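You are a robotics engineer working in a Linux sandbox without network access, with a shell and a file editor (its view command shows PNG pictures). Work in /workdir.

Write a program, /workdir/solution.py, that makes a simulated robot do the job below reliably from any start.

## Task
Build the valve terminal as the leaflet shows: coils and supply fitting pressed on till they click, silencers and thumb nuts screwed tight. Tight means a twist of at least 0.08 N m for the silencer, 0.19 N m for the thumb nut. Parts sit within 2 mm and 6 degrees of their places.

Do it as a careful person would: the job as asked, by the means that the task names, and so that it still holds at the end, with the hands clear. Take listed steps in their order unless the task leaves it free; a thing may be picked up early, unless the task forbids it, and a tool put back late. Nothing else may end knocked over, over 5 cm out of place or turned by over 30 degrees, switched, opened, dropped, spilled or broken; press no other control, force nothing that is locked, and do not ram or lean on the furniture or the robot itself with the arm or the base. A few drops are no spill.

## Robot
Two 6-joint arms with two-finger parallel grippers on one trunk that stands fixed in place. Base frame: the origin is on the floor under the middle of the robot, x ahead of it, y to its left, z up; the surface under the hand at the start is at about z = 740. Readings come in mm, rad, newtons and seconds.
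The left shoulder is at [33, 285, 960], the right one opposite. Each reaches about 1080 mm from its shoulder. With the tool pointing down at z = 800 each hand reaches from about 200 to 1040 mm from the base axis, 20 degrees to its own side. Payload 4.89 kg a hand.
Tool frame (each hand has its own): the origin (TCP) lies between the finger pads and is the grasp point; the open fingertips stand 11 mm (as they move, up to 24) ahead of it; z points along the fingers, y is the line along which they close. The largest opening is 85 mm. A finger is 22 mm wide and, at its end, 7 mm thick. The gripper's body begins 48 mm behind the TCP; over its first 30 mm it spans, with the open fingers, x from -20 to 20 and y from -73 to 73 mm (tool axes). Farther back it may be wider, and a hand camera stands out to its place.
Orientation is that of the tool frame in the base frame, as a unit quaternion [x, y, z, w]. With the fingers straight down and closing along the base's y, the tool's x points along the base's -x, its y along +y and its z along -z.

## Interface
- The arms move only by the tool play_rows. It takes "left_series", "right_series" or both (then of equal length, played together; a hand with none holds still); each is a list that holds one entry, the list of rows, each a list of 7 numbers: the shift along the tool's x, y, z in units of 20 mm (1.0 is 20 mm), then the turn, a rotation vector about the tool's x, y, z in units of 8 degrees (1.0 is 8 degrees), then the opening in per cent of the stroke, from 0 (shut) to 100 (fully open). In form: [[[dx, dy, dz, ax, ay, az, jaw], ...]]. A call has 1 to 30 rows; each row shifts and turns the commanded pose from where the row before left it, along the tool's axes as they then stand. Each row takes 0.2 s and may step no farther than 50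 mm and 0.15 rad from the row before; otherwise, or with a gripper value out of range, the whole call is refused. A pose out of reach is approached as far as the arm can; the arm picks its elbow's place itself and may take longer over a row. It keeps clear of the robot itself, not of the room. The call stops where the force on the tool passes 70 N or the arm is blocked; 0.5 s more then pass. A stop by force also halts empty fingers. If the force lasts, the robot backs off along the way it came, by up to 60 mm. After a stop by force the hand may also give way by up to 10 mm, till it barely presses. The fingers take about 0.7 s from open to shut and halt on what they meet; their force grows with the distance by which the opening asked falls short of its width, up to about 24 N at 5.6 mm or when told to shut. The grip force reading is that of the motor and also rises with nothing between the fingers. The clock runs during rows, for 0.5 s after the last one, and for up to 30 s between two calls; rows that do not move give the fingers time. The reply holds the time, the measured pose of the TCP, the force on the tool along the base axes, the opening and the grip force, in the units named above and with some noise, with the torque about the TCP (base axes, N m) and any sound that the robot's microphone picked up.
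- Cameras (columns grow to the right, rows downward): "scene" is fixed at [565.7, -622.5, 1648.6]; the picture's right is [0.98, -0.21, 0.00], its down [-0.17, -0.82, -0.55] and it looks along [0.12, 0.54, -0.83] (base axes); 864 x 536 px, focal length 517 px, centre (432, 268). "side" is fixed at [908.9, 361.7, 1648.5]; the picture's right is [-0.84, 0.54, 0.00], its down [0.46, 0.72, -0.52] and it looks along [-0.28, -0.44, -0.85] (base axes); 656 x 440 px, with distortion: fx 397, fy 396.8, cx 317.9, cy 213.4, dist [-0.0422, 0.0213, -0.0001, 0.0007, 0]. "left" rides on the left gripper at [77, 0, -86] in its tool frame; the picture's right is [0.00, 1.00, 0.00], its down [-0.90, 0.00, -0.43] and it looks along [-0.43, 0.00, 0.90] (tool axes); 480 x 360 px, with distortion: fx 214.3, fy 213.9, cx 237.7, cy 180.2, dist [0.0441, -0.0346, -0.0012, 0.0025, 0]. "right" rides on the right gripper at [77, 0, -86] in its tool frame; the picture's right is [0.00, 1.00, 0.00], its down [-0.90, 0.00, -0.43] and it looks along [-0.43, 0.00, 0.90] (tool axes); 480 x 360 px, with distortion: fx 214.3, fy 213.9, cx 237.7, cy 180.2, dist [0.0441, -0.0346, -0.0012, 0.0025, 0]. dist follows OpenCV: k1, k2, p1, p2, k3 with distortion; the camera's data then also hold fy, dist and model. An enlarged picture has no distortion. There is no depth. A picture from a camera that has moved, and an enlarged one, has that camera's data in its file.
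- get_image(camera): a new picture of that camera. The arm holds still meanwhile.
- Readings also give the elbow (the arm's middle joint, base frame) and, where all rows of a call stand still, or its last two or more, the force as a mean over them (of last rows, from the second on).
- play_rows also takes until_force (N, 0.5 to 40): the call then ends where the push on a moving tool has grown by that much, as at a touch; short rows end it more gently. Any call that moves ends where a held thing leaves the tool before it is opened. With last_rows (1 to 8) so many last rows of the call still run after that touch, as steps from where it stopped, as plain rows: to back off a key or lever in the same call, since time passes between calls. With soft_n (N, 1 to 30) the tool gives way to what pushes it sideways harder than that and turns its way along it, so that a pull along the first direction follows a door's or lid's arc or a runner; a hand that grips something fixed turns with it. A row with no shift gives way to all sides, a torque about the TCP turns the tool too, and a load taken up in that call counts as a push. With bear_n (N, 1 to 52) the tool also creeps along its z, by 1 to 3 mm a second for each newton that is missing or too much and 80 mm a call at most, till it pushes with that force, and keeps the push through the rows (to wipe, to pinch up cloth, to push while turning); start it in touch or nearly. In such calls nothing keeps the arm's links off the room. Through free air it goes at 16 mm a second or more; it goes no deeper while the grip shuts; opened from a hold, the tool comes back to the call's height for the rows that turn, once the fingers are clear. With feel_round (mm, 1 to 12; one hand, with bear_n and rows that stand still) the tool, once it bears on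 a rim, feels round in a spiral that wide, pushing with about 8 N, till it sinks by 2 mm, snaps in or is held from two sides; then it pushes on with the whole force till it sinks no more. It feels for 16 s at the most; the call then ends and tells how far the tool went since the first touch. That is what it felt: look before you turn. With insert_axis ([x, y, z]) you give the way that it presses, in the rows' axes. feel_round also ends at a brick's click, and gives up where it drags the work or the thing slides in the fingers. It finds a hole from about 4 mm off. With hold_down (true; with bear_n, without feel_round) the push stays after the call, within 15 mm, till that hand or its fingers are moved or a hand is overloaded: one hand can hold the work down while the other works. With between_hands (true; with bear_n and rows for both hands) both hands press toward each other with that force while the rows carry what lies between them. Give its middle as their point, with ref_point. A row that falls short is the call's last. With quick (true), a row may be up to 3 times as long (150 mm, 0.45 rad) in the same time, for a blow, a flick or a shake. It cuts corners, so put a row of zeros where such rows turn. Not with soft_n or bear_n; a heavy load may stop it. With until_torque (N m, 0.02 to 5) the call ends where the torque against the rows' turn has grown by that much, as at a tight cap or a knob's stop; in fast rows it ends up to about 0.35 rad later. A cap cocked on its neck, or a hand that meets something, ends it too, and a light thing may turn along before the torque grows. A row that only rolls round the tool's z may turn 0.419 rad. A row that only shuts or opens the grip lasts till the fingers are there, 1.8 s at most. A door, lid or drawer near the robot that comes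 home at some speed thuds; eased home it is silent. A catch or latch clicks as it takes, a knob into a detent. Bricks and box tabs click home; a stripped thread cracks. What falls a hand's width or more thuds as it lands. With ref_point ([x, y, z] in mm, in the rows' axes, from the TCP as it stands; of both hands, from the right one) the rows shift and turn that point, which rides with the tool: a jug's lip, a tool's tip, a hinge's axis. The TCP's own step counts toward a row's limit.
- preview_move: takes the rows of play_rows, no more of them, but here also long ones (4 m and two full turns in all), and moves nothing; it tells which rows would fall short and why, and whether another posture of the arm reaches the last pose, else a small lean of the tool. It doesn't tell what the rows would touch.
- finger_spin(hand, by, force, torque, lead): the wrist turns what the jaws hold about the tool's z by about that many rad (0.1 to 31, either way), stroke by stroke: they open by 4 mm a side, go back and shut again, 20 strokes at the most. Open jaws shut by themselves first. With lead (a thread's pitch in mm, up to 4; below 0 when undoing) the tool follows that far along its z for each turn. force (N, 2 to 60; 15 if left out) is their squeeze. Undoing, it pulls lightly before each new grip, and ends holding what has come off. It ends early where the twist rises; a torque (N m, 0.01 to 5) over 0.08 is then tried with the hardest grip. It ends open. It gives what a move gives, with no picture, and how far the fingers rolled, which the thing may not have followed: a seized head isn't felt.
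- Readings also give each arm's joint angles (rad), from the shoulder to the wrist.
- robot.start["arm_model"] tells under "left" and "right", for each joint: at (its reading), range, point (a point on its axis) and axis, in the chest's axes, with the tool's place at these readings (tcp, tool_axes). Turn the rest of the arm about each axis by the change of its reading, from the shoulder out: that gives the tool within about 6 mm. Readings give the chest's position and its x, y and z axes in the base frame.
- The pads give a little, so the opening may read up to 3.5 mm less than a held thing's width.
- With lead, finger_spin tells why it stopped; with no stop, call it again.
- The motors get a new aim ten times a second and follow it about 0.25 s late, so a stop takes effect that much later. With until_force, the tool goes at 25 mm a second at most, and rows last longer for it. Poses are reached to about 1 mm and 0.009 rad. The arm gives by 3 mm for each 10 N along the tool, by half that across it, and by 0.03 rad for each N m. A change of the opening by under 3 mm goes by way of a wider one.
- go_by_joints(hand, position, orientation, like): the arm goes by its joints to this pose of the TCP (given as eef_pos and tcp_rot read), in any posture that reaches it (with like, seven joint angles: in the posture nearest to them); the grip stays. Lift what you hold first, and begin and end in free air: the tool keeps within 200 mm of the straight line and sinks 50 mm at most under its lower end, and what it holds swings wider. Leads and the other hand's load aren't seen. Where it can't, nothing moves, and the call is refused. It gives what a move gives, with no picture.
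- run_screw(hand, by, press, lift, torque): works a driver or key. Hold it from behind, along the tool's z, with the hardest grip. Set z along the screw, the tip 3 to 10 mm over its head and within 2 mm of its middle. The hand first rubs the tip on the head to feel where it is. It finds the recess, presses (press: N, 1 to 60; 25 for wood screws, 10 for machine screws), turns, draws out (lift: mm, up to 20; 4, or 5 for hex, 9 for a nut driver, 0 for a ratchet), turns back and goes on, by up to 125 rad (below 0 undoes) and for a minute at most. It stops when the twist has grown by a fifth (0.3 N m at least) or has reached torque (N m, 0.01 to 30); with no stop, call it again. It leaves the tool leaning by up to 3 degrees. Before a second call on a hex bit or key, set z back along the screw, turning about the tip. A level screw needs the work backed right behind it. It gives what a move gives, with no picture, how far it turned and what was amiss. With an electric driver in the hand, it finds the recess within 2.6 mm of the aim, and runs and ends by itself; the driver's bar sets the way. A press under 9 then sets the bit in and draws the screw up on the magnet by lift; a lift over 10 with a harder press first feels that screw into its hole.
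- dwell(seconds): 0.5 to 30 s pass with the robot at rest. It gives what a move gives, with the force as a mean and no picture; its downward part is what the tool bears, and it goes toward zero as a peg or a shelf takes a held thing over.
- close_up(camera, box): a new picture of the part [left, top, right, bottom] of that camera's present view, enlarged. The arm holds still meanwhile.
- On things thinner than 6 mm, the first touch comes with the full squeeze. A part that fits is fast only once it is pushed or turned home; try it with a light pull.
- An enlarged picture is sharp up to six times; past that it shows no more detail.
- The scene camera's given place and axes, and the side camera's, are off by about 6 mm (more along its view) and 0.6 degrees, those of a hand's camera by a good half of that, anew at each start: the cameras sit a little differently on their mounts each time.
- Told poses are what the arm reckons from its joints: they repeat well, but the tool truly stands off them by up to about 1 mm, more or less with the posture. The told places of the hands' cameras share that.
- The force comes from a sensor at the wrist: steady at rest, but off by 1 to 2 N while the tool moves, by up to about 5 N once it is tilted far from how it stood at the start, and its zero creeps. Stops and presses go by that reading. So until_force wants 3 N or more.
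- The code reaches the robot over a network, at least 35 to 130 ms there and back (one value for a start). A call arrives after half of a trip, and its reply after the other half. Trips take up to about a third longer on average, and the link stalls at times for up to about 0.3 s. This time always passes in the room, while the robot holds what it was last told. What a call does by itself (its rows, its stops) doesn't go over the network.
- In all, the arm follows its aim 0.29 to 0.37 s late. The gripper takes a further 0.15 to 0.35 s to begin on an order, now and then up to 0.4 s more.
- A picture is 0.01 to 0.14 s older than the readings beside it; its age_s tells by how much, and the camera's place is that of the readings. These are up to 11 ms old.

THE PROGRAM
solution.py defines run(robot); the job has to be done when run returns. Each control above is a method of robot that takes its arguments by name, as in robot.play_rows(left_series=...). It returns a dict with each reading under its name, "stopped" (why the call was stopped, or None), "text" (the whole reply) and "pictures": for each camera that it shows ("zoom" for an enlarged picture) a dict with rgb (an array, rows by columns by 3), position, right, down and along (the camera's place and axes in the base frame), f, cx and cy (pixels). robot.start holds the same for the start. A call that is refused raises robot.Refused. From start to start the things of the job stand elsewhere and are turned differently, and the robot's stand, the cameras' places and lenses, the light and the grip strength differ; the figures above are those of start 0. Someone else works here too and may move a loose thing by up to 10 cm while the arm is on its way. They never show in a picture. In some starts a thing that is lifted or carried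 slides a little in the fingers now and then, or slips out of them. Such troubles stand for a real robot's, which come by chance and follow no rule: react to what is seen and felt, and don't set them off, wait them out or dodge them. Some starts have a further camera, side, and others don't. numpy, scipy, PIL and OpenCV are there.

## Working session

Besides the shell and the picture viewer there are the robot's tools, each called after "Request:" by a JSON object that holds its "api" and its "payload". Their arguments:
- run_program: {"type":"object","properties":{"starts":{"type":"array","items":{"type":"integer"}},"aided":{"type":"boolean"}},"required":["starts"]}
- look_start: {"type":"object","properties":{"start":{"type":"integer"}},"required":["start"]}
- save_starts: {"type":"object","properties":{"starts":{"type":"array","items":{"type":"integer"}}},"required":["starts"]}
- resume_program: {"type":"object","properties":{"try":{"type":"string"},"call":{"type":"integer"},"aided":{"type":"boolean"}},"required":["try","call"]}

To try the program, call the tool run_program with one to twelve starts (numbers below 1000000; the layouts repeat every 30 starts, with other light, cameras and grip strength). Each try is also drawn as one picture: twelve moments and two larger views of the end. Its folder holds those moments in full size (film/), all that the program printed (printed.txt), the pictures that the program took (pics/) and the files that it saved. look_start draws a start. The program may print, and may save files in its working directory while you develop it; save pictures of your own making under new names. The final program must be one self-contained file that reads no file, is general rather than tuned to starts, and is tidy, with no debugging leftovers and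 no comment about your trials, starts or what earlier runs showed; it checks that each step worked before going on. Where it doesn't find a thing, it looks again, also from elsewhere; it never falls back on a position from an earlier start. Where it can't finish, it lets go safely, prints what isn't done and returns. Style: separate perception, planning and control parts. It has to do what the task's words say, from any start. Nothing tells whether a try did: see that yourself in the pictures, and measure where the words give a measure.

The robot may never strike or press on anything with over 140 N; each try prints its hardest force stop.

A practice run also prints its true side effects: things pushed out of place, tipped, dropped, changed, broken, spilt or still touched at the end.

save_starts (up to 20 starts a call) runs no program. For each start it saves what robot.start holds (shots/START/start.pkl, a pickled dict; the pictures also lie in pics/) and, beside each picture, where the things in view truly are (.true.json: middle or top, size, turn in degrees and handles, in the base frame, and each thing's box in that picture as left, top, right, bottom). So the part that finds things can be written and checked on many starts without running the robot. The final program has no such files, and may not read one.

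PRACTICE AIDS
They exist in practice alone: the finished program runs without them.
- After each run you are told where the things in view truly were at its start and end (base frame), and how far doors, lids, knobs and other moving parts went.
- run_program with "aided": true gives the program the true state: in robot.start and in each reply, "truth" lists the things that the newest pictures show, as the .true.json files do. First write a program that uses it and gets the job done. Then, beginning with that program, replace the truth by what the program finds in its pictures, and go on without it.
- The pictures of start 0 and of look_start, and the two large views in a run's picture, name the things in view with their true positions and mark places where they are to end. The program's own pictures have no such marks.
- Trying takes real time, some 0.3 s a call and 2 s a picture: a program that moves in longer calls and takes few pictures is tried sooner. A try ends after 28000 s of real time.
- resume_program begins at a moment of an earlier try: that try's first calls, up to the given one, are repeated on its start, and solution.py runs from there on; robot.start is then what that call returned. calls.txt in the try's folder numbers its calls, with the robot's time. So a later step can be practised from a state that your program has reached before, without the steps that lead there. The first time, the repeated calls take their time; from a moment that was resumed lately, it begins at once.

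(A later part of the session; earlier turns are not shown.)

```bash
cd /workdir; cat dev/src/4a_reach.py; cat dev/src/5_control.py
```

```text
# ======================================================================
# PLANNING
# ======================================================================

Posture = namedtuple("Posture", "wrist forward sideways forearm_end stretch roll")


class Kinematics:
    """One arm with its elbow up: where its wrist is for a pose of the tool, and whether it reaches it."""

    def __init__(self, start, hand):
        model = start["arm_model"][hand]
        points, axes = np.array(model["point"]), np.array(model["axis"])
        self.base = np.array(start["chest position"]) + points[0]
        self.hand_length = (np.array(model["tcp"]) - points[5]) @ model["tool_axes"][2]
        self.wrist_length = abs((points[6] - points[5]) @ axes[5])
        self.offset = (points[5] - points[0]) @ axes[1]
        self.length = sum(norm(np.cross(points[b] - points[a], axes[1])) for a, b in ((1, 3), (3, 4)))
        self.roll_limit = np.degrees(model["range"][6][1])

    def posture(self, tool):
        wrist = tool[:3, 3] - self.hand_length * tool[:3, 2]
        out = wrist - self.base
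        bearing = np.arctan2(out[1], out[0]) - np.arcsin(np.clip(self.offset / norm(out[:2]), -1, 1))
        c, s, (x, y, z) = np.cos(bearing), np.sin(bearing), tool[:3, 2]
        sideways, forward = np.array([-s, c, 0]), unit(np.array([-z * c, -z * s, x * c + y * s]))
        end = wrist - self.wrist_length * forward - self.offset * sideways
        roll = np.degrees(np.arctan2(forward @ tool[:3, 1], -forward @ tool[:3, 0]))
        return Posture(wrist, forward, sideways, end, norm(end - self.base), roll)

    def spare(self, tool):
        """How many mm of reach are left at that pose; below zero if it can't be reached."""
        posture = self.posture(tool)
        at_trunk = norm((posture.forearm_end - self.base)[:2]) < 190 or norm(posture.forearm_end[:2]) < 350
        if at_trunk or abs(posture.roll) > self.roll_limit - 8 or abs(posture.sideways @ tool[:3, 2]) > 0.88:
            return -1.0
        return self.length - 3 - posture.stretch

    def pulled_in(self, tool):
        """The pose, moved level toward the shoulder as far as reach demands."""
        posture = self.posture(tool)
        out = posture.forearm_end - self.base
        excess = norm(out[:2]) - np.sqrt((self.length - 2) ** 2 - out[2] ** 2)
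        return shift(*(-max(0.0, excess) * unit(out[:2]))) @ tool

    def between(self, start, end, share):
        """A pose on the straight way, with the wrist rolling through the range that it has."""
        z = unit((1 - share) * start[:3, 2] + share * end[:3, 2])
        tool = make_pose((1 - share) * start[:3, 3] + share * end[:3, 3], np.c_[z, z, z])
        forward = self.posture(tool).forward
        tool[:3, :3] = np.c_[-forward, np.cross(forward, z), z]
        return tool @ turn("z", (1 - share) * self.posture(start).roll + share * self.posture(end).roll)

    def line(self, start, end, stride, degrees=7.0):
        """Poses from start to end, at most stride mm and so many degrees apart."""
        a, b = self.posture(start), self.posture(end)
        lean = angle_between(start[:3, 2], end[:3, 2])
        twist = b.roll - a.roll - wrapped(heading(b.sideways) - heading(a.sideways))
        count = int(max(norm(end[:3, 3] - start[:3, 3]) / stride, np.hypot(lean, twist) / degrees)) + 1
        return [self.between(start, end, (i + 1) / count) for i in range(count - 1)] + [end]


# ======================================================================
# CONTROL
# ======================================================================

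class Trouble(Exception):
    """A step didn't work as planned."""


class Lost(Exception):
    """The job can't be finished."""


class Arm:
    """One arm with its gripper and its camera."""

    def __init__(self, robot, hand):
        self.robot, self.hand, self.reply = robot, hand, robot.start
        self.kinematics, self.camera = Kinematics(robot.start, hand), Camera()
        self.lens = robot.start["pictures"][hand]
        self.aim, self.jaw, self.sounds = self.tool, FULL_OPENING, ""
        self.side = np.sign(self.kinematics.base[1])
        self.home = shift(450, 520 * self.side, 1050) @ pointing_down()

    @property
    def tool(self):
        axes = Rotation.from_quat(self.reply[f"{self.hand}_tcp_rot"]).as_matrix()
        return make_pose(self.reply[f"{self.hand}_eef_pos"], axes)

    @property
    def opening(self):
        return self.reply[f"{self.hand}_gripper_width"]

    @property
    def holding(self):
        return self.jaw == 0 and self.opening > 2.5

    @property
    def held_back(self):
        return "force" in (self.reply["stopped"] or "")

    @property
    def clicked(self):
        return "snap" in self.sounds or "click" in self.sounds

    def note(self, reply):
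        self.reply = reply
        self.sounds += "".join(line for line in reply["text"].splitlines() if line.startswith("heard"))

    def rows(self, poses):
        """The rows that take the aim through these poses."""
        rows, at = [], self.aim
        for pose in poses:
            step = step_between(at, pose)
            count = int(max(norm(step[:3]) / 48, norm(step[3:]) / 0.145)) + 1
            for _ in range(count):
                local = step.reshape(2, 3) @ at[:3, :3] / count
                rows.append([*(local[0] / 20).tolist(), *(np.degrees(local[1]) / 8).tolist(),
                             float(100 * self.jaw / FULL_OPENING)])
                at = moved(at, step / count)
        return rows

    def play(self, poses, **options):
        """Moves the aim through the poses. Returns why the move was stopped, or None."""
        rows = self.rows(poses)
        for first in range(0, len(rows), 30):
            self.note(self.robot.play_rows(**{f"{self.hand}_series": [rows[first:first + 30]]}, **options))
            if self.reply["stopped"]:
                self.aim = self.tool
                return self.reply["stopped"]
        self.aim = poses[-1]
        return None

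    def follow(self, poses, **options):
        """Moves through free air and comes to rest."""
        stopped = self.play([*poses, poses[-1]], **options)
        self.aim = self.tool
        if stopped or not is_near(self.tool, poses[-1], 8, 0.06):
            raise Trouble(f"the {self.hand} hand didn't get to its place ({stopped or 'it fell short'})")

    def go(self, pose, stride=40.0, **options):
        self.follow([self.kinematics.pulled_in(p) for p in self.kinematics.line(self.aim, pose, stride)], **options)

    def trim(self, pose):
        """Takes out what a move has left of the way to the pose."""
        for _ in range(3):
            error = step_between(self.tool, pose)
            if np.abs(error[:3]).max() < 0.6 and np.abs(error[3:]).max() < 0.006:
                break
            self.aim = self.tool
            self.play([pose, pose])
        self.aim = self.tool

    def lift(self, height, **options):
        steps = [step for step in (4, 12, 25, 45, 70, 100) if step < height - 5] + [height]
        self.follow([self.kinematics.pulled_in(raised(self.aim, step)) for step in steps], **options)

    def lower(self, depth, force, stride=1.5):
        """Goes straight down by that much, or till the push has grown by that force. Tells whether it has."""
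        steps = np.linspace(0, depth, int(abs(depth) / stride) + 2)[1:]
        return bool(self.play([raised(self.aim, -step) for step in steps], until_force=force))

    def twist(self, pivot, degrees, force):
        """Turns clockwise about the vertical through the pivot, as far as the wrist goes, while bearing down."""
        poses = (shift(*pivot) @ turn("z", -angle) @ shift(*-pivot) @ self.aim for angle in range(0, degrees, 8))
        self.play([self.aim, *itertools.takewhile(lambda pose: self.kinematics.spare(pose) > 0, poses)], bear_n=force)
        self.aim = self.tool

    def set_jaw(self, opening):
        self.jaw = float(np.clip(opening, 0, FULL_OPENING))
        self.play([self.aim])

    def spin(self, angle, torque, pitch):
        """Screws in what is between the fingers. Returns the twist that stopped it, or 0."""
        self.note(self.robot.finger_spin(hand=self.hand, by=angle, force=20, torque=torque, lead=pitch))
        self.aim, self.jaw = self.tool, self.opening
        reason = self.reply["stopped"] or ""
        slipped = re.search(r"at about (\d+\.?\d*) N m", reason)
        return torque if "rose to the torque" in reason else float(slipped[1]) if slipped else 0.0

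    def photograph(self, points, margin=0.0):
        """An enlarged picture of the points and so many mm around them."""
        local = apply(inverse(self.tool @ self.camera.mount), points)
        depth = np.maximum(local[:, 2:], 20)
        pixels = local[:, :2] / depth * self.lens["f"] + (self.lens["cx"], self.lens["cy"])
        size, border = np.array(self.lens["rgb"].shape[1::-1]), margin * self.lens["f"] / depth
        low, high = np.clip((pixels - border).min(0), 0, size), np.clip((pixels + border).max(0), 0, size)
        half = size * max(1 / 6, *((high - low) / size)) / 2
        middle = np.clip((low + high) / 2, half, size - half)
        corners = [int(round(value)) for value in (*(middle - half), *(middle + half))]
        picture = self.robot.close_up(camera=self.hand, box=corners)["pictures"]["zoom"]
        return View(picture, self.tool, self.opening, self.camera)
```

```bash
cd /workdir; cat dev/src/6_job.py
```

```text
# ======================================================================
# JOB
# ======================================================================

@dataclass(eq=False)
class Seat:
    """place: the part's pose in the manifold's frame. entry: how far above that it meets its pins, stem or port.
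    play: how far above it the part may stop when it has gone on. lean: how far the tool may lean, in degrees.
    torque: the twist that counts as tight."""
    kind: Kind
    place: np.ndarray
    entry: float
    play: float
    lean: float
    snaps: bool = False
    torque: float = 0.0


ATTEMPTS = 16
THREAD_PITCH = 1.0

# Degrees by which a thread is started before the fingers first open.
FIRST_TURN = 140

# How much more twist than needed is asked for, call by call, to run a thread down and then to tighten it.
# It gets less and less, as the pads may slip before it is reached.
RUN_DOWN_MARGINS = (0.01,) * 7 + (0.005, 0.002)
TIGHTENING_MARGINS = (0.055, 0.03, 0.03, 0.015, 0.01, 0.005, 0.002)

# Where to try, along and across the pads, when a part stands on the rim of its seat.
HOPS = sorted(grid(np.arange(-3, 4) * 1.2, np.arange(-2, 3) * 1.2), key=lambda hop: np.hypot(hop[0], 1.3 * hop[1]))


def leaflet_steps(valve_order):
    """The seats of each step."""
    return [[Seat(SUPPLY_FITTING, shift(*SUPPLY_PORT, -0.5), 7, 3.5, 21, snaps=True),
             *(Seat(SILENCERS, shift(*port, -0.5), 7, 4.8, 2, torque=0.08) for port in EXHAUST_PORTS)],
            [Seat(SEAL_PLATES, shift(0, y, 0), PIN_TOP, 2.5, 31) for y in STATIONS],
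            [Seat(VALVES[paint], shift(VALVE_X, y, 5), PIN_TOP - 5, 2.2, 31)
             for paint, y in zip(valve_order, STATIONS)],
            [Seat(COILS, shift(VALVE_X + STEM_X, y, 5 + STEM_FOOT), STEM_TOP - STEM_FOOT, 6, 21, snaps=True)
             for y in STATIONS],
            [Seat(CLAMP_BAR, shift(STUDS[0][0], 0, 35), STUD_TOP - 35, 4.5, 11)],
            [Seat(THUMB_NUTS, shift(*stud, 41), STUD_TOP - 41, 10, 2, torque=0.19) for stud in STUDS]]


class Cell:
    """Both arms at the bench: moves one at a time and keeps the world up to date by looking."""

    def __init__(self, robot):
        self.arms = [Arm(robot, "right"), Arm(robot, "left")]
        self.world = None
        self.leads = []     # what earlier searches came up with

    def travel(self, arm, pose, opening=None, held=None):
        """Takes the arm to the pose, with the part that it holds, once the other arm is out of the way."""
        for other in self.arms:
            if other is not arm and pose is not arm.home:
                self.park(other)
        load = apply(inverse(arm.tool) @ held.pose, held.kind.body.skin) if held else np.empty((0, 3))
        arm.jaw = arm.jaw if opening is None else opening
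        poses = route(arm.kinematics, self.world.relief(held), arm.aim, pose, max(arm.jaw, arm.opening), load)
        if poses is None:
            raise Trouble(f"there is no free way for the {arm.hand} hand")
        arm.follow(poses)
        if poses[-1][2, 3] > pose[2, 3] + 0.5:
            arm.go(pose, 4, until_force=8)

    def park(self, arm):
        if norm(arm.aim[:3, 3] - arm.home[:3, 3]) > 20:
            if self.world:
                self.travel(arm, arm.home)
            else:
                arm.go(arm.home)

    def visit(self, arm, target, distance, yaw=0, slant=14, aside=14):
        """Brings the arm's camera to where it sees the target. Tells whether there is such a place."""
        pose = viewpoint(arm.kinematics, self.world.relief(), target, distance, yaw, slant, aside)
        if pose is not None:
            self.travel(arm, pose, FULL_OPENING)
        return pose is not None

    def find_workplace(self):
        """Finds the manifold and the leaflet from high above."""
        arm = self.arms[0]
        self.park(self.arms[1])
        for x, y in ((720, 0), (820, -100), (620, -100), (720, 100), (720, -250), (520, 0)):
            arm.go(shift(x, y, 1060) @ pointing_down(0, 4))
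            bench = grid(np.arange(x - 140, x + 200, 10), np.arange(y - 280, y + 281, 10), [BENCH_Z])
            view = arm.photograph(bench)
            arm.camera.balance(view, bench)
            manifold = find_manifold(view)
            for aside in (0, -80, 80) if manifold is not None else ():
                arm.go(arm.kinematics.pulled_in(bench_under(manifold) @ shift(20, aside, 320) @ pointing_down(0, 28)))
                view = arm.photograph(apply(manifold, grid((120, 380), (-400, 400), (-24, 100))))
                leaflet = find_leaflet(view, bench_under(manifold))
                if leaflet is not None:
                    self.world = World(manifold, leaflet)
                    manifold = self.calibrate(arm)
                    self.world = World(manifold, fit_leaflet(view, [leaflet])[0])
                    return
        raise Trouble("the manifold and its leaflet weren't found")

    def calibrate(self, arm):
        """Learns how the arm's camera sits and sees. Returns the manifold's pose."""
        manifold, views = self.world.manifold, []
        for more_yaw in (0, 35, 18):
            for yaw, slant, aside, y in ((0, 30, 5, 0), (-75, 20, 10, 60), (75, 20, 10, -60), (-150, 10, 15, 0)):
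                y, yaw = y * arm.side, (yaw + more_yaw) * arm.side
                if self.visit(arm, apply(manifold, (0, y, 0)), 250, yaw, slant, aside):
                    span = (y - 100, y + 100) if y else (-157, 157)
                    if not views:
                        bench = apply(self.world.bench, grid(range(-200, 140, 10), range(-280, 281, 10), [0]))
                        arm.camera.balance(arm.photograph(bench), bench)
                    views.append(arm.photograph(apply(manifold, grid((-35, 45), span, [0])), 8))
            self.visit(arm, apply(self.world.bench, (125 - 2 * more_yaw, 330 * arm.side, 0)), 340)
            pad_view = arm.photograph(apply(arm.tool, grid((-11, 11), (-50, 50), (0, 12))), 10)
            pose = calibrate(arm.camera, views, manifold, pad_view)
            if pose is not None:
                return pose
            arm.camera.mount = CAMERA_MOUNT
        raise Trouble(f"the {arm.hand} camera's pictures don't match the manifold")

    def read_leaflet(self):
        arm, leaflet = self.arms[0], self.world.leaflet
        for distance, yaw in ((380, 0), (300, 20), (300, -20)):
            if self.visit(arm, apply(leaflet, (90, 0, 0)), distance, yaw, 45, 10):
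                order = read_valve_order([arm.photograph(apply(leaflet, np.c_[places, np.zeros(4)]), 30)
                                          for places in LEAFLET_VALVES], leaflet)
                if order:
                    return order
        raise Trouble("the leaflet couldn't be read")

    def sweep(self, arm, offset=0):
        """Views of the arm's half of the workstation."""
        bench, views = self.world.bench, []
        for x, y in ((125, 330), (125, 110), (-115, 110), (-115, 330)):
            x, y = x + offset, (y + offset) * arm.side
            if self.visit(arm, apply(bench, (x, y, 0)), 340):
                views += [arm.photograph(apply(bench, grid((x - 130, x + 130), (at - 165, at + 165), [0])))
                          for at in (y - 125, y + 125)]
        return views

    def survey(self):
        """Finds everything, with a second look at what is in doubt. Returns the steps that the leaflet shows."""
        self.find_workplace()
        views = self.sweep(self.arms[0])
        steps = leaflet_steps(self.read_leaflet())
        self.calibrate(self.arms[1])
        views += self.sweep(self.arms[1])
        kinds, world = [seat.kind for step in steps for seat in step], self.world
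        world.parts = [Part(kind, world.bench, known=False) for kind in kinds]
        for seen in find_parts(views, kinds, world.fixed, world.bench):
            world.take_in(seen)
        for doubtful in [part for part in world.parts if part.known and not part.sure]:
            doubtful.known = False
            self.review(doubtful.middle)
            doubtful.known = True
        return steps

    def review(self, point, yaws=(-50, 50), distance=270):
        """Looks round the point from two sides and brings the parts there up to date. Returns the views."""
        world, point = self.world, np.array([*point[:2], BENCH_Z + 10])
        arm = min(self.arms, key=lambda a: norm(a.kinematics.base - point) + 0.3 * norm(a.aim[:3, 3] - point))
        views = [arm.photograph(point[None], distance - 140) for yaw in yaws if self.visit(arm, point, distance, yaw)]
        for part in world.parts:
            others = world.things(part)
            if part.known and not part.fast and in_sight(part, views, others) > 1:
                seen = (verify if part.seated else refine)(part.kind, part.pose, views, others)
                part.known = seen.score > POSSIBLE
                if seen.sure and not (part.seated and norm(seen.middle - part.middle) < 5):
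                    part.update(seen)
        missing = [part.kind for part in world.parts if not part.known]
        for seen in find_parts(views, missing, world.things(), world.bench):
            if seen.score > seen.kind.sure + 0.05:
                world.take_in(seen)
        return views

    def scour(self, part):
        """Yields views round where the part last was; then, unless it plainly shows there, of the whole bench."""
        places = sorted(apply(self.world.bench, grid((-130, 20, 170), range(-360, 361, 180), [0])),
                        key=lambda place: norm(place - part.middle))
        yield self.review(part.middle)
        yield from [self.review(place) for place in places if not part.known]

    def false_leads(self, kind):
        """What has been taken for a part of that kind again and again, to no avail."""
        leads = [lead for lead in self.leads if lead.kind is kind][-6:]
        return [lead.placed for lead in leads if sum(norm(other.middle - lead.middle) < 12 for other in leads) > 2]

    def search(self, part, goal):
        """Looks for a part that isn't known, however it may lie, and looks closer at what may be it."""
        guesses, sightings = [part.pose, goal], [Part(part.kind, part.pose)]

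        def sighted(views):
            if not part.known:
                known = self.world.things() + self.false_leads(part.kind)
                sightings.append(find_stray(views, part.kind, guesses, known, self.world.bench))
            return part.known or sightings[-1].sure

        for views in self.scour(part):
            if sighted(views):
                break
            first = sightings[-1]
            if first.score > LIKELY or len(sightings) == 2:
                guesses.append(first.pose)
                if sighted(self.review((first if first.score > LIKELY else part).middle, (-100, 0, 100), 240)):
                    break
                second = sightings[-1]
                if norm(first.middle - second.middle) < 5 and min(first.score, second.score) > part.kind.sure - 0.1:
                    break
        best = max(sightings, key=lambda seen: seen.score)
        if not part.known and best.score > LIKELY:
            part.update(best)
            self.leads.append(best)

    def portray(self, arm, body, pose):
        """Views of a part that lies under the hand. One view doesn't tell how high the bar's ends are,
        so it is seen from either side, and from far enough for both ends to show."""
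        corners = apply(pose, body.corners)
        if body is not BAR:
            return [arm.photograph(corners, 12)]
        over, across, views = raised(arm.aim, 50) @ shift(25), unit(np.cross(pose[:3, 1], UP)), []
        for offset in (-55, 55):
            self.travel(arm, arm.kinematics.pulled_in(shift(*offset * across) @ over), FULL_OPENING)
            views.append(arm.photograph(corners, 25))
        return views

    def look_at(self, arm, part):
        """Measures the part under the hand anew. Tells whether it is still there. A faint match will do
        where the part is half hidden, or has been doubted before and then found again."""
        views, others = self.portray(arm, *part.placed), self.world.things(part)
        seen = refine(part.kind, part.pose, views, others, (6, 4, 2, 1, 0.6))
        if seen.score < part.kind.sure + 0.1:
            again = recognise(Spot(0, views[0], views[0].project(part.middle), part.middle), views, [part.kind], others)
            if again and again.score > seen.score + 0.05 and not clashes(again, others, views[0].eye):
                seen = again
        if part.kind is CLAMP_BAR:
            seen = refine_bar(seen, views, others)
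        hidden = in_sight(part, views, others) < 0.5
        if seen.sure or (seen.score > LIKELY and not hidden):
            part.update(seen)
        part.known = seen.score > (POSSIBLE if hidden or part.doubted else LIKELY)
        part.doubted = seen.score <= LIKELY
        return part.known

    def locate(self, arm, things, point):
        """How these things lie off their known poses for this arm, as it stands, near that point."""
        view, whole = arm.photograph(point[None], 75), joined(things)
        others = [other for other in self.world.things() if not any(other.pose is thing.pose for thing in things)]
        pose, score = fit(*whole, [view], (3, 3, 0.3, 0.002, 0.002, 0.01), (3, 1.5, 0.8, 0.5), others)
        return pose @ inverse(whole.pose) if score > LIKELY else np.eye(4)


class Planner:
    """Decides which part is moved next, and how."""

    def __init__(self, world, arms, steps):
        self.world, self.arms, self.seats, self.built = world, arms, list(itertools.chain(*steps)), {}
        self.stops = []     # (part, point) for each time that a part was put down on the bench

    def open_seats(self):
        return [seat for seat in self.seats if seat not in self.built]

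    def loose(self):
        return [part for part in self.world.parts if part.known and part not in self.built.values()]

    def goal(self, seat):
        return self.world.manifold @ seat.place

    def last_seat(self, kind):
        return [seat for seat in self.seats if seat.kind is kind][-1]

    def is_in(self, part, seat):
        """Whether the part sits on the seat, fastened or not."""
        error = min((step_between(self.goal(seat), pose) for pose in variants(part.kind, part.pose)),
                    key=lambda step: norm(step[3:]))
        return (part.known and norm(error[:2]) < 3 and abs(error[2]) < seat.play + 0.7 and
                norm(error[3:]) < np.radians(12 if seat.snaps or seat.torque else 4))

    def base(self, seat):
        """What shows where the seat is: a coil's own valve, or else the manifold with the parts nearby."""
        point = self.goal(seat)[:3, 3]
        near = sorted(self.built.values(), key=lambda part: norm(part.middle - point))
        if seat.kind is COILS:
            return [part.placed for part in near if part.kind.body not in (COIL, PLATE)][:1]
        return [self.world.fixed[0], *(part.placed for part in near if norm(part.middle - point) < 90)]
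< truncated lines 288-376 >
...turn self.cell.world

    def approach(self, plan):
        """Brings a hand over the part and plans its transfer from what the hand sees there."""
        transfer = plan()
        for _ in range(4):
            if not transfer:
                break
            arm, expected = transfer.arm, self.part.middle
            over = arm.kinematics.pulled_in(raised(transfer.grasp.tool, 55))
            self.cell.travel(arm, over, max(transfer.grasp.opening, 45))
            if not self.cell.look_at(arm, self.part):
                raise Trouble(f"the {self.part.kind.name} isn't where it was")
            earlier, transfer = transfer, plan()
            if not (transfer or earlier.final) and norm(self.part.middle - expected) < 3:
                return earlier
            if transfer and transfer.arm is arm and is_near(earlier.grasp.tool, transfer.grasp.tool, 15, 0.3):
                return transfer
        if not transfer:
            raise Trouble(f"there is no way to grasp the {self.part.kind.name}")
        return transfer

    def grasp(self, arm, grasp):
        name = self.part.kind.name
        self.part.tried += (grasp.tool,)
        self.cell.travel(arm, raised(grasp.tool, 25), grasp.opening)
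        arm.trim(raised(grasp.tool, 25))
        if arm.lower(arm.aim[2, 3] - grasp.tool[2, 3], 5, 2.5):
            if arm.tool[2, 3] - grasp.tool[2, 3] > 2.5:
                raise Trouble(f"the fingers met something beside the {name}")
            arm.lift(1)
        hold = shift(0, -apply(inverse(arm.tool), grasp.tool[:3, 3])[1], 0) @ inverse(arm.tool) @ grasp.pose
        arm.set_jaw(0)
        if not -4 < arm.opening - grasp.width < 3 and (grasp.exact or not arm.holding):
            arm.set_jaw(grasp.opening)
            raise Trouble(f"the fingers missed the {name}")
        self.hold = hold

    def drag(self, arm, start, end):
        """Presses the shut fingertips on the part and draws it along."""
        self.cell.travel(arm, raised(start, 25), 0)
        arm.trim(raised(start, 25))
        if not arm.lower(30, 4) or arm.tool[2, 3] - start[2, 3] > 8:
            raise Trouble(f"the fingertips didn't come down on the {self.part.kind.name}")
        way = shift(*(end - start)[:2, 3])
        arm.play([arm.aim] * 5 + arm.kinematics.line(arm.aim, way @ arm.aim, 3.2), bear_n=10, until_force=25)
        self.part.pose, arm.aim = way @ self.part.pose, arm.tool
        arm.lift(50)
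        self.cell.review(self.part.middle)

    def take_up(self, arm, height):
        """Lifts the hand, and lets go of what it holds if that doesn't come."""
        try:
            arm.lift(height, until_force=25)
        except Trouble:
            if arm.held_back and self.hold is not None:
                self.let_go(arm, 4)
            raise

    def pick_up(self, arm):
        """Lifts the grasped part a little, and brings it in from the bench's edge before it goes any higher."""
        self.take_up(arm, 30)
        self.check_hold(arm)
        from_edge = apply(inverse(self.world.bench), self.part.middle)[0] - FRONT_EDGE
        if from_edge < 60:
            inward = shift(*(100 - from_edge) * self.world.bench[:3, 0])
            self.cell.travel(arm, inward @ raised(arm.aim, 18), held=self.part)

    def check_hold(self, arm):
        self.part.pose = arm.tool @ self.hold
        if not arm.holding:
            raise Trouble(f"the {self.part.kind.name} slipped out")

    def carry(self, arm, pose):
        """Takes the held part to that pose and sees how it then sits in the fingers. Tells whether that is clear."""
        body = self.part.kind.body
        self.check_hold(arm)
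        self.cell.travel(arm, pose @ inverse(self.hold), held=self.part)
        self.check_hold(arm)
        self.hold, clear = measure_hold(body, self.hold, arm.photograph(apply(self.part.pose, body.corners), 6))
        self.check_hold(arm)
        return clear

    def let_go(self, arm, wider):
        self.part.pose, self.hold = arm.tool @ self.hold, None
        arm.set_jaw(arm.opening + wider)
        arm.lift(50)

    def set_down(self, arm, target):
        """Puts the held part on the bench."""
        self.carry(arm, raised(target, 15))
        tool = raised(target, 15) @ inverse(self.hold)
        if tilt(tool) > 115 and reaches(arm.kinematics, self.world.relief(self.part), raised(tool, -10)):
            arm.go(tool)
        arm.lower(25, 4)
        self.let_go(arm, 8)

    def aim(self, arm, seat, target):
        """The pose of the tool that puts the held part in its seat, from what the hand sees just above it."""
        clear = self.carry(arm, raised(target, seat.entry + 10))
        tool = self.cell.locate(arm, self.planner.base(seat), target[:3, 3]) @ target @ inverse(self.hold)
        if not (clear and self.world.relief(self.part).clears(raised(tool, 1.5), arm.opening, 1) and
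                arm.kinematics.spare(raised(tool, seat.entry)) > 0):
            raise Trouble(f"the {seat.kind.name} has slid too far in the fingers")
        return tool

    def feel_in(self, arm, seat, tool, hops):
        """Lowers the part onto its seat; where it stands on the rim, lifts it and tries close by.
        A rim that is met too high shows that the part has slid down in the fingers. Tells whether it has gone on."""
        across, rims = unit(tool[:3, 1] * (1, 1, 0)), []
        for x, y in hops:
            slid_down = np.clip(min(sorted(rims)[-2:], default=0) - seat.entry - 0.7, 0, 1.5)
            start = shift(*(x * np.cross(across, UP) + y * across)) @ raised(tool, seat.entry + 3)
            arm.follow([raised(arm.aim, max(0, start[2, 3] - arm.aim[2, 3])), *arm.kinematics.line(arm.aim, start, 40)])
            arm.trim(start)
            for force in (4, 5, 7, 9):
                before = arm.tool[2, 3] - tool[2, 3]
                arm.lower(before + 5, force)
                self.check_hold(arm)
                height = arm.tool[2, 3] - tool[2, 3]
                if height < seat.play + slid_down or arm.clicked:
                    return True
                if before - height < 0.5 and height > seat.entry - 2.5:
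                    rims.append(height)
                    break
        return False

    def put_on(self, arm, seat, target):
        """Puts the held part on its seat. Returns its pose when it is all the way home."""
        self.pick_up(arm)
        for count in (5, 15):
            tool = self.aim(arm, seat, target)
            if self.feel_in(arm, seat, tool, HOPS[:count]):
                return tool @ self.hold
        raise Trouble(f"the {seat.kind.name} didn't go onto its seat")

    def press_home(self, arm, home):
        """Presses the part on till it clicks: in the grip, and if need be with the fingertips from above."""
        for force in (8, 14):
            if not arm.clicked:
                arm.lower(10, force, 1.0)
        self.let_go(arm, 4)
        if not arm.clicked:
            top = apply(home, (0, 0, self.part.kind.body.high[:, 2].max()))
            touching = make_pose(top, arm.aim[:3, :3]) @ shift(0, 0, -tip_reach(0))
            arm.set_jaw(0)
            arm.go(raised(touching, 12))
            arm.lower(35, 35, 1.0)
            gap = arm.tool[2, 3] - touching[2, 3]
            arm.lift(45)
            arm.set_jaw(45)
            if not arm.clicked and not -3.5 < gap < 1.2:
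                raise Trouble(f"the {self.part.kind.name} didn't click")

    def screw_tight(self, arm, seat, home, grip_height):
        """Turns the part till it is tight, and then a little harder from a fresh grip to be sure of it.
        A part that only spins is left in the grip, to be taken off again."""
        def gets_tight(margin):
            height = np.clip(arm.tool[2, 3], grip_height + 1, grip_height + 3)
            upright = shift(*home[:2, 3], height) @ pointing_down(heading(-arm.tool[:3, 0]))
            if arm.jaw > 0 or not is_near(arm.tool, upright, 1.5, 0.04):
                arm.set_jaw(width + 8)
                arm.go(upright)
                arm.trim(upright)
            return arm.spin(31, seat.torque + margin, THREAD_PITCH) > seat.torque

        def any_gets_tight(margins):
            return any(gets_tight(margin) for margin in margins if arm.opening > width - 4)

        width = arm.opening
        tight = any_gets_tight(RUN_DOWN_MARGINS) and any_gets_tight(TIGHTENING_MARGINS)
        self.hold = inverse(arm.tool) @ home
        if not tight:
            arm.set_jaw(0)
            raise Trouble(f"the {seat.kind.name} didn't get tight")
        self.let_go(arm, 3)

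    def build_in(self, arm, grasp, seat, target):
        """Grasps the part, puts it on its seat unless it stands there already, and fastens it."""
        home = shift(*self.part.pose[:2, 3], target[2, 3])
        self.grasp(arm, grasp)
        arm.sounds = ""
        if not self.planner.is_in(self.part, seat):
            home = self.put_on(arm, seat, target)
            if seat.torque:
                arm.twist(home[:3, 3], FIRST_TURN, 6)
        for part in self.planner.built.values():
            part.fast = part.fast or bool(gap_between(Placed(seat.kind.body, target), part.placed) < 2)
        if seat.snaps:
            self.press_home(arm, home)
        elif seat.torque:
            self.screw_tight(arm, seat, home, carried(grasp, target)[2, 3])
        else:
            self.let_go(arm, 4)

    def shows_in(self, arm, seat):
        """Whether the hand, from where it is, sees the part on the seat."""
        part, goal = self.part, self.planner.goal(seat)
        offset = self.cell.locate(arm, self.planner.base(seat), goal[:3, 3])
        seen = verify(part.kind, offset @ goal, self.cell.portray(arm, part.kind.body, goal), self.world.things(part))
        part.pose, part.known = inverse(offset) @ seen.pose, seen.score > part.kind.sure - 0.12
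        return self.planner.is_in(part, seat)

    def confirm(self, arm, seat):
        """Checks by sight that the part sits in its place; one that has been fastened, from other sides too."""
        part, goal, fastened = self.part, self.planner.goal(seat), bool(seat.snaps or seat.torque)
        from_aside = (self.cell.visit(arm, goal[:3, 3], 210, yaw) and self.shows_in(arm, seat) for yaw in (-50, 50, 0))
        if not (self.shows_in(arm, seat) or fastened and any(from_aside)):
            raise Trouble(f"the {part.kind.name} isn't in its place")
        part.pose, part.seated, part.fast = goal, True, fastened
        self.planner.built[seat] = part

    def move(self, part, plan, seat=None):
        """Carries out one transfer: onto the seat, or to another place on the bench."""
        self.part = part
        arm, grasp, target, final, _ = self.approach(plan)
        if not grasp.width:
            self.drag(arm, grasp.tool, carried(grasp, target))
        elif not final:
            self.grasp(arm, grasp)
            self.pick_up(arm)
            self.set_down(arm, target)
            self.planner.stops.append((part, part.middle))
        else:
            if seat.snaps or seat.torque or not self.planner.is_in(part, seat):
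                self.build_in(arm, grasp, seat, target)
            self.confirm(arm, seat)

    def working_arm(self):
        return max(self.cell.arms, key=lambda arm: norm(arm.aim[:3, 3] - arm.home[:3, 3]))

    def empty_hand(self):
        """Gets the working hand clear, and puts down what it holds."""
        arm = self.working_arm()
        if arm.aim[2, 3] < BENCH_Z + 130:
            self.take_up(arm, 40)
        if self.hold is None:
            return
        self.part.pose = arm.tool @ self.hold
        if not arm.holding:
            self.part.known, self.hold = False, None
            return
        relief = self.world.relief(self.part)
        spots = relay_spots(self.part, arm.tool, self.planner.finished(relief), [arm], self.world.bench)
        spots = [(spot, cost) for spot, cost in spots if norm((spot - self.part.middle)[:2]) > 50]
        target = plan_set_down(self.part, self.hold, arm, spots, relief)
        if target is None:
            arm.lower(arm.aim[2, 3] - BENCH_Z, 4, 2.5)
            self.let_go(arm, 4)
        else:
            self.set_down(arm, target)

    def recover(self):
        """Empties the hand and looks how things stand where the trouble was."""
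        place, planner = self.working_arm().tool[:3, 3], self.planner
        self.empty_hand()
        if self.part and not self.part.known:
            self.cell.search(self.part, planner.goal(planner.open_seats()[0]))
        elif self.part:
            self.cell.review(place)
        planner.built = {seat: part for seat, part in planner.built.items() if part.known and part.seated}

    def attempt(self, action):
        """Tries the action once, and recovers from any trouble that it meets."""
        self.part = None
        for step in [action] + [self.recover] * 4:
            try:
                return step()
            except (Trouble, self.robot.Refused) as trouble:
                print(f"Trouble: {trouble}")
        raise Lost("the hand can't get clear")

    def advance(self, seat):
        for part in self.world.parts:
            if part.kind is seat.kind and not part.known:
                self.cell.search(part, self.planner.goal(seat))
        self.move(*self.planner.choose(seat), seat)

    def make_room(self):
        for part in self.planner.loose():
            for _ in range(3):
                if self.planner.gets_hemmed_in(part):
                    self.attempt(partial(self.move, part, partial(self.planner.aside, part)))

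    def build(self):
        steps = self.cell.survey()
        self.planner = Planner(self.world, self.cell.arms, steps)
        self.fill_seats(first_valve=steps[2][0])

    def fill_seats(self, first_valve):
        tries = Counter()
        while self.planner.open_seats():
            seat = self.planner.open_seats()[0]
            if seat is first_valve and not tries[seat]:
                self.make_room()
            tries[seat] += 1
            if tries[seat] > ATTEMPTS:
                raise Lost(f"too many tries with the {seat.kind.name} have failed")
            self.attempt(partial(self.advance, seat))

    def finish(self):
        """Leaves both hands empty and clear, and says what isn't done."""
        for action in (self.empty_hand, *(partial(self.cell.park, arm) for arm in self.cell.arms)):
            try:
                action()
            except (Trouble, self.robot.Refused) as trouble:
                print(f"While clearing up: {trouble}")
        missing = [seat.kind.name for seat in self.planner.open_seats()] if self.planner else ["everything"]
        print(f"Not done: {', '.join(missing)}." if missing else "The valve terminal is built.")


def run(robot):
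    job = Job(robot)
    try:
        job.build()
    except (Trouble, Lost, robot.Refused) as trouble:
        print(f"Giving up: {trouble}")
    finally:
        job.finish()
```

```bash
cd /workdir; cat dev/src/4b_plan.py
```

```text
class Relief:
    """How high things stand over each square mm round the manifold."""

    SIZE = np.array([850, 1400])

    def __init__(self, bench, things, ground=None):
        self.corner = bench[:2, 3] - (350, 700)
        self.maps = {0: np.full(self.SIZE, BENCH_Z, np.float32) if ground is None else ground.maps[0].copy()}
        for body, pose in things:
            for solid in body.solids:
                self.add(Body([solid]), pose)

    def add(self, body, pose):
        corners = apply(pose, body.corners)[:, :2] - self.corner
        low, high = (np.int32(np.clip(bound, 0, self.SIZE)) for bound in (corners.min(0), corners.max(0) + 1))
        points = grid(*(np.arange(a, b) + 0.5 + c for a, b, c in zip(low, high, self.corner)), [BENCH_Z])
        eye = apply(pose, body.middle) + 1e5 * UP
        rays = unit(points - eye)
        tops = eye[2] + rays[:, 2] * body.cast(apply(inverse(pose), eye), rays @ pose[:3, :3])[0]
        window = self.maps[0][low[0]:high[0], low[1]:high[1]]
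        window[:] = np.maximum(window, tops.reshape(window.shape))

    def headroom(self, points, margin):
        """How far the points stay above everything within margin mm of them."""
        if margin not in self.maps:
            kernel = disc(margin) if margin < 10 else np.ones((2 * margin + 1,) * 2)
            self.maps[margin] = cv2.dilate(self.maps[0], kernel)
        i, j = np.clip(points[:, :2] - self.corner, 0, self.SIZE - 1).astype(int).T
        return np.min(points[:, 2] - self.maps[margin][i, j])

    def clears(self, tool, opening, margin, above=-1.5):
        """Whether the fingers and the hand keep off everything."""
        return (self.headroom(apply(tool, finger_points(round(opening))), margin) > above and
                self.headroom(apply(tool, HAND.skin), max(margin, 10)) > max(above, 4))

    def free_spots(self, bench):
        """Places on this workstation's bare bench, each with how far it is to the next thing."""
        room = cv2.distanceTransform(np.uint8(self.maps[0] < BENCH_Z + 1), cv2.DIST_L2, 3)
        points = apply(bench, grid(np.arange(-185, 150, 12), np.arange(-330, 380, 12), [0]))
        return points, room[tuple(np.int32(points[:, :2] - self.corner).T)]


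class World:
    """What is known to be on the bench."""

    def __init__(self, manifold, leaflet):
        self.manifold, self.leaflet, self.bench, self.parts = manifold, leaflet, bench_under(manifold), []
        self.fixed = [Placed(MANIFOLD, manifold)]
        self.fixed += [Placed(body, self.bench) for body in (RACKS, MARKINGS, NEXT_STATION)]
        for pose in (leaflet, self.bench @ NEXT_LEAFLET):
            self.fixed += [Placed(LEAFLET, pose), Placed(LEAFLET_FOOT, pose @ inverse(LEAFLET_LEAN))]
        self.ground = Relief(self.bench, self.fixed)

    def take_in(self, seen):
        """Takes a sighting for the nearest part of its kind that isn't known."""
        missing = [part for part in self.parts if part.kind is seen.kind and not part.known]
        nearest = min(missing, key=lambda part: norm(part.middle - seen.middle))
        nearest.update(seen)
        nearest.pose = raised(seen.pose, max(0, BENCH_Z - 1 - apply(seen.pose, seen.kind.body.skin)[:, 2].min()))

    def placed_parts(self, *but):
        return [part.placed for part in self.parts if part.known and part not in but]

    def things(self, *but):
        return self.fixed + self.placed_parts(*but)

    def relief(self, *but):
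        return Relief(self.bench, self.placed_parts(*but), self.ground)


@lru_cache(maxsize=None)
def finger_points(opening):
    points = fingers(opening).skin
    return points[points[:, 2] > -47]


def reaches(kinematics, relief, tool, spare=0.0):
    """Whether the arm gets there with its wrist joints well clear of everything."""
    posture = kinematics.posture(tool)
    joints = np.array([posture.wrist, posture.wrist - kinematics.wrist_length * posture.forward, posture.forearm_end])
    own_side = tool[1, 3] * np.sign(kinematics.base[1]) > -250
    return own_side and kinematics.spare(tool) > spare and relief.headroom(joints, 50) > 65


def route(kinematics, relief, start, end, opening, load):
    """Poses that lead up from start and across, with room to spare, to over end. load: points that ride along."""
    points = np.concatenate([finger_points(round(opening))[::3], load])

    def roomy(tool):
        return (apply(tool, points)[:, 2].min() > BENCH_Z + 46 and relief.headroom(apply(tool, points), 16) > 10 and
                relief.headroom(apply(tool, HAND.skin), 16) > 10 and reaches(kinematics, relief, tool, -2))

    for height in min(start[2, 3], end[2, 3]) + np.arange(0, 400, 12):
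        over_start, over_end = (raised(pose, max(0, height - pose[2, 3])) for pose in (start, end))
        if all(roomy(kinematics.pulled_in(pose)) for pose in [over_start, *kinematics.line(over_start, over_end, 20)]):
            legs = [kinematics.line(start, over_start, 25), [over_start], kinematics.line(over_start, over_end, 40)]
            return [kinematics.pulled_in(pose) for leg in legs for pose in leg]
    return None


def viewpoint(kinematics, relief, target, distance, yaw, slant, aside=14):
    """A pose of the tool from which its camera sees the target past the fingers, as near as can be to that
    yaw and that slant from the vertical; aside is the angle between the tool and the line of sight."""
    choices = itertools.product(range(-120, 121, 15), range(0, 43, 6), (0, 8))
    for more_yaw, more_slant, less_aside in sorted(choices, key=lambda c: abs(c[0]) / 3 + c[1] + 0.7 * c[2]):
        tool = pointing_down(yaw + more_yaw, slant + more_slant - aside + less_aside)
        sight = (tool @ turn("y", less_aside - aside))[:3, 2]
        tool[:3, 3] = target - distance * sight - tool[:3, :3] @ CAMERA_MOUNT[:3, 3]
        if reaches(kinematics, relief, tool, 3) and relief.clears(tool, FULL_OPENING, 16, 30):
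            return tool
    return None


# pose: the part's once the fingers are shut, with the turn about its axis that the grasp is for.
# exact: the pads come down flat on the part; otherwise they may turn it as they shut.
Grasp = namedtuple("Grasp", "pose tool width opening exact cost")
Transfer = namedtuple("Transfer", "arm grasp target final cost")


def tools_for(grip, pose, rough):
    """Poses of the tool for that grip, with their costs; rough ones are off its middle or shallow."""
    axis = pose[:3, :3] @ grip.axis
    along = unit(np.cross(axis, pose[:3, 2] if tilt(pose) < 30 else UP))
    frame = make_pose(apply(pose, grip.middle), np.c_[along, axis, np.cross(along, axis)])
    offsets, bites = ((0, -6, 6), {grip.bite, min(grip.bite, 2.2)}) if rough else ((0,), (grip.bite,))
    for side, pitch, offset, bite in itertools.product((0, 180), range(-60, 61, 10), offsets, bites):
        pad_depth = 5 + 6 * (abs(np.sin(np.radians(pitch))) + np.cos(np.radians(pitch)))
        tool = frame @ shift(offset, 0, pad_depth - bite) @ pointing_down(side, pitch)
        if tilt(tool) > 118:
            cost = 0.4 * (180 - tilt(tool)) + 3 * abs(offset) + 5 * (grip.bite - bite)
            yield tool @ shift(0, 0, 11 - tip_reach(grip.width)), cost


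def ways_to_shut(grip, pose, rough):
    """The part's poses once the fingers are shut, each with the mm of extra opening that it takes:
    for fingers that lean with the part, and for level ones."""
    axis = pose[:3, :3] @ grip.axis
    if abs(axis[2]) < 0.5 and (rough or not grip.makeshift):
        yield pose, 0.0
    if rough and 0.15 < abs(axis[2]) < 0.72:
        yield swing(axis, axis * (1, 1, 0), apply(pose, grip.middle)) @ pose, 8 * abs(axis[2])


@lru_cache(maxsize=None)
def straddles(body, opening, tool):
    """Whether the open fingers keep off the body. tool: the entries of their pose in its frame."""
    return body.distance(apply(np.reshape(tool, (4, 4)), finger_points(opening))).min() > 0.5


def grasps(kind, pose, relief, rough):
    """All grasps of a part at that pose for which the fingers have room."""
    for variant, (rank, grip) in itertools.product(variants(kind, pose), enumerate(kind.grips)):
        for held, extra in ways_to_shut(grip, variant, rough):
            exact = not (extra or grip.makeshift)
            for tool, cost in tools_for(grip, held, rough):
                for crowding, (gap, margin) in enumerate(((7, 5), (5, 3), (3.5, 2), (2.5, 1))):
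                    opening = min(FULL_OPENING, grip.width + extra + 2 * gap)
                    if relief.clears(tool, opening, margin) and relief.clears(tool, grip.width, margin):
                        cost += 4 * rank + 3 * crowding ** 2 + 20 * (not exact)
                        if straddles(kind.body, round(opening), tuple((inverse(held) @ tool).round(2).flat)):
                            yield Grasp(held, tool, grip.width, opening, exact, cost)
                        break


def carried(grasp, target):
    """The pose of the tool when the grasped part is at the target."""
    return target @ inverse(grasp.pose) @ grasp.tool


def strain(kinematics, tool):
    """A cost for a stretched arm and a wrist that is rolled far."""
    return 6 * ramp(kinematics.spare(tool), 50, 0) + abs(kinematics.posture(tool).roll) / 60


def reachable_grasps(part, relief, arms, rough=False):
    """(cost, arm, grasp), best first. A grasp near to where the hand is now comes a little cheaper,
    and one that has been tried before comes much dearer."""
    options = []
    for grasp, arm in itertools.product(grasps(part.kind, part.pose, relief, rough), arms):
        if reaches(arm.kinematics, relief, grasp.tool) and arm.kinematics.spare(raised(grasp.tool, 25)) > 0:
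            way = norm(grasp.tool[:2, 3] - arm.aim[:2, 3]) / 150 + norm(grasp.tool[:3, 0] - arm.aim[:3, 0]) * 2
            repeats = sum(is_near(tool, grasp.tool, 4, 0.12) for tool in part.tried)
            options.append((grasp.cost + strain(arm.kinematics, grasp.tool) + way + 12 * repeats, arm, grasp))
    return sorted(options, key=lambda option: option[0])


def plan_direct(part, goal, relief, arms, most_lean):
    """The best transfer that takes the part straight to its goal, or None."""
    best = None
    for cost, arm, grasp in reachable_grasps(part, relief, arms):
        lean = angle_between(grasp.tool[:3, 2], -grasp.pose[:3, 2])
        if lean > most_lean or (best and cost > best.cost):
            continue
        for target in variants(part.kind, goal):
            tool = carried(grasp, target)
            turned_round = angle_between(grasp.pose[:3, 0], target[:3, 0]) > 120
            total = cost + strain(arm.kinematics, tool) + 0.3 * lean + 10 * turned_round
            if best and total > best.cost or not reaches(arm.kinematics, relief, raised(tool, 45)):
                continue
            for crowding, margin in enumerate((5, 3, 1)):
                if all(relief.clears(tool, grasp.width + gap, margin) for gap in (0, 3)):
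                    if not best or total + 2 * crowding < best.cost:
                        best = Transfer(arm, grasp, target, True, total + 2 * crowding)
                    break
    return best


def relay_spots(part, goal, relief, arms, bench):
    """Free spots that the arm nearer to the goal reaches with ease, best first, each with a cost."""
    builder = min((arm.kinematics for arm in arms), key=lambda kinematics: norm(kinematics.base - goal[:3, 3]))
    points, room = relief.free_spots(bench)
    spare = np.array([builder.spare(shift(*point) @ raised(pointing_down(), 80)) for point in points])
    usable = (room > 24) & (spare > 0) & (points[:, 1] * np.sign(builder.base[1]) > -220)
    points, room = points[usable], room[usable]
    costs = 40 * ramp(room, 55, 24) + (norm(points - part.middle) + norm(points - goal[:3, 3])) / 60
    spots = []
    for index in np.argsort(costs):
        if all(norm(points[index] - spot) > 35 for spot, _ in spots):
            spots.append((points[index], costs[index]))
    return spots


def leads_to(grasp, target):
    """Whether the hand stays above the bench when it puts the part down like that."""
    tool = carried(grasp, target)
    return (tilt(tool) > 118 and apply(tool, finger_points(round(grasp.width + 6)))[:, 2].min() > BENCH_Z - 1.5 and
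            apply(tool, HAND.skin)[:, 2].min() > BENCH_Z + 4)


def can_be_raised(part, relief, arms):
    """Whether a hand can turn the part into a rest that is nearer to upright."""
    targets = [resting(part.kind.body, rest) for rest in part.kind.rests if tilt(rest.turn) < tilt(part.pose) - 30]
    return any(leads_to(grasp, target) and reaches(arm.kinematics, relief, raised(grasp.tool, 25), 30)
               for _, arm, grasp in reachable_grasps(part, relief, arms, rough=True) for target in targets)


def plan_relay(part, spots, relief, arms, is_handy):
    """A transfer to one of the spots: upright and handy if that can be done, else in a rest from which the next
    transfer can raise the part, else just as it hangs. None if there is none."""
    kind, body = part.kind, part.kind.body
    options = reachable_grasps(part, relief, arms, rough=True)
    rests = sorted((rest for rest in kind.rests if not rest.height), key=lambda rest: tilt(rest.turn))
    as_it_hangs = [Rest(make_pose((0, 0, 0), grasp.pose[:3, :3])) for _, _, grasp in options[:1]]
    for number, rest in enumerate(rests + as_it_hangs):
        turns = [resting(body, rest, yaw) for yaw in range(0, 360, 30)]

        @lru_cache(maxsize=None)
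        def suits(spot_number, turn_number):
            there = Part(kind, shift(*spots[spot_number][0][:2]) @ turns[turn_number])
            if relief.headroom(apply(there.pose, body.skin), 10) < -0.5:
                return False
            if number == 0:
                return bool(is_handy(there))
            return number == len(rests) or tilt(rest.turn) < 80 or can_be_raised(there, relief, arms)

        fitting = itertools.islice((option for option in options if leads_to(option[2], turns[0])), 40)
        for (cost, arm, grasp), (spot_number, (spot, _)) in sorted(
                itertools.product(fitting, enumerate(spots)), key=lambda option: option[0][0] + option[1][1][1]):
            targets = [shift(*spot[:2]) @ pose for pose in turns]
            for turn_number in np.argsort([strain(arm.kinematics, carried(grasp, target)) for target in targets]):
                tool = carried(grasp, targets[turn_number])
                if (reaches(arm.kinematics, relief, tool, 20) and relief.clears(tool, grasp.width + 6, 5) and
                        suits(spot_number, turn_number)):
                    return Transfer(arm, grasp, targets[turn_number], False, cost)
    return None


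def can_slide(part, way, things):
    """Whether the part can be shifted by the vector way without running into the things."""
    steps = [Placed(part.kind.body, shift(*share * way) @ part.pose) for share in np.linspace(0, 1, 8)]
    gaps = np.array([[gap_between(step, thing) for thing in things] for step in steps])
    return bool((gaps > np.minimum(gaps[0], 0) - 1.5).all())


def tools_on_top(part, bench):
    """Poses, best first, in which the shut fingertips rest on the part."""
    skin = apply(part.pose, part.kind.body.skin)
    top = make_pose((*part.middle[:2], skin[norm((skin - part.middle)[:, :2]) < 10, 2].max()), bench[:3, :3])
    leans, offsets = (sorted(grid(values, values), key=norm) for values in (range(-24, 25, 12), (-5, 0, 5)))
    for (pitch, roll), offset, yaw in itertools.product(leans, offsets, (0, 90, -90)):
        pose = top @ shift(*offset) @ turn("y", pitch) @ turn("x", roll) @ pointing_down(yaw)
        yield pose @ shift(0, 0, -tip_reach(0))


def plan_drag(part, world, arms):
    """A transfer in which shut fingertips drag the part to where it can be grasped, or None."""
    relief = world.relief(part)
    for length, angle in itertools.product((30, 50, 75), (0, 90, 180, 270, 45, 135, 225, 315)):
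        direction = (world.bench @ turn("z", angle))[:3, 0]
        target = shift(*length * direction) @ part.pose
        if not (can_slide(part, length * direction, world.things(part)) and
                reachable_grasps(Part(part.kind, shift(*-5 * direction) @ target), relief, arms)):
            continue
        for tool, arm in itertools.product(tools_on_top(part, world.bench), arms):
            way = (shift(*step * direction) @ tool for step in range(0, length + 1, 5))
            if all(relief.clears(pose, 0, 2) and reaches(arm.kinematics, relief, pose) for pose in way):
                return Transfer(arm, Grasp(part.pose, tool, 0, 0, False, 0), target, False, 0)
    return None


def plan_set_down(part, hold, arm, spots, relief):
    """Where to put a part that is held but can't be built in: upright if that can be done, else as it hangs."""
    axes = make_pose((0, 0, 0), part.pose[:3, :3])
    for way_up, (spot, _), yaw in itertools.product((swing(axes[:3, 2], UP) @ axes, axes), spots,
                                                    (0, 30, -30, 60, -60, 90, -90)):
        target = resting(part.kind.body, Rest(way_up), yaw, spot)
        tool = target @ inverse(hold)
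        if (reaches(arm.kinematics, relief, tool, 20) and relief.clears(raised(tool, 2), arm.opening + 8, 5) and
                relief.headroom(apply(target, part.kind.body.skin), 10) > -0.5):
            return target
    return None
```

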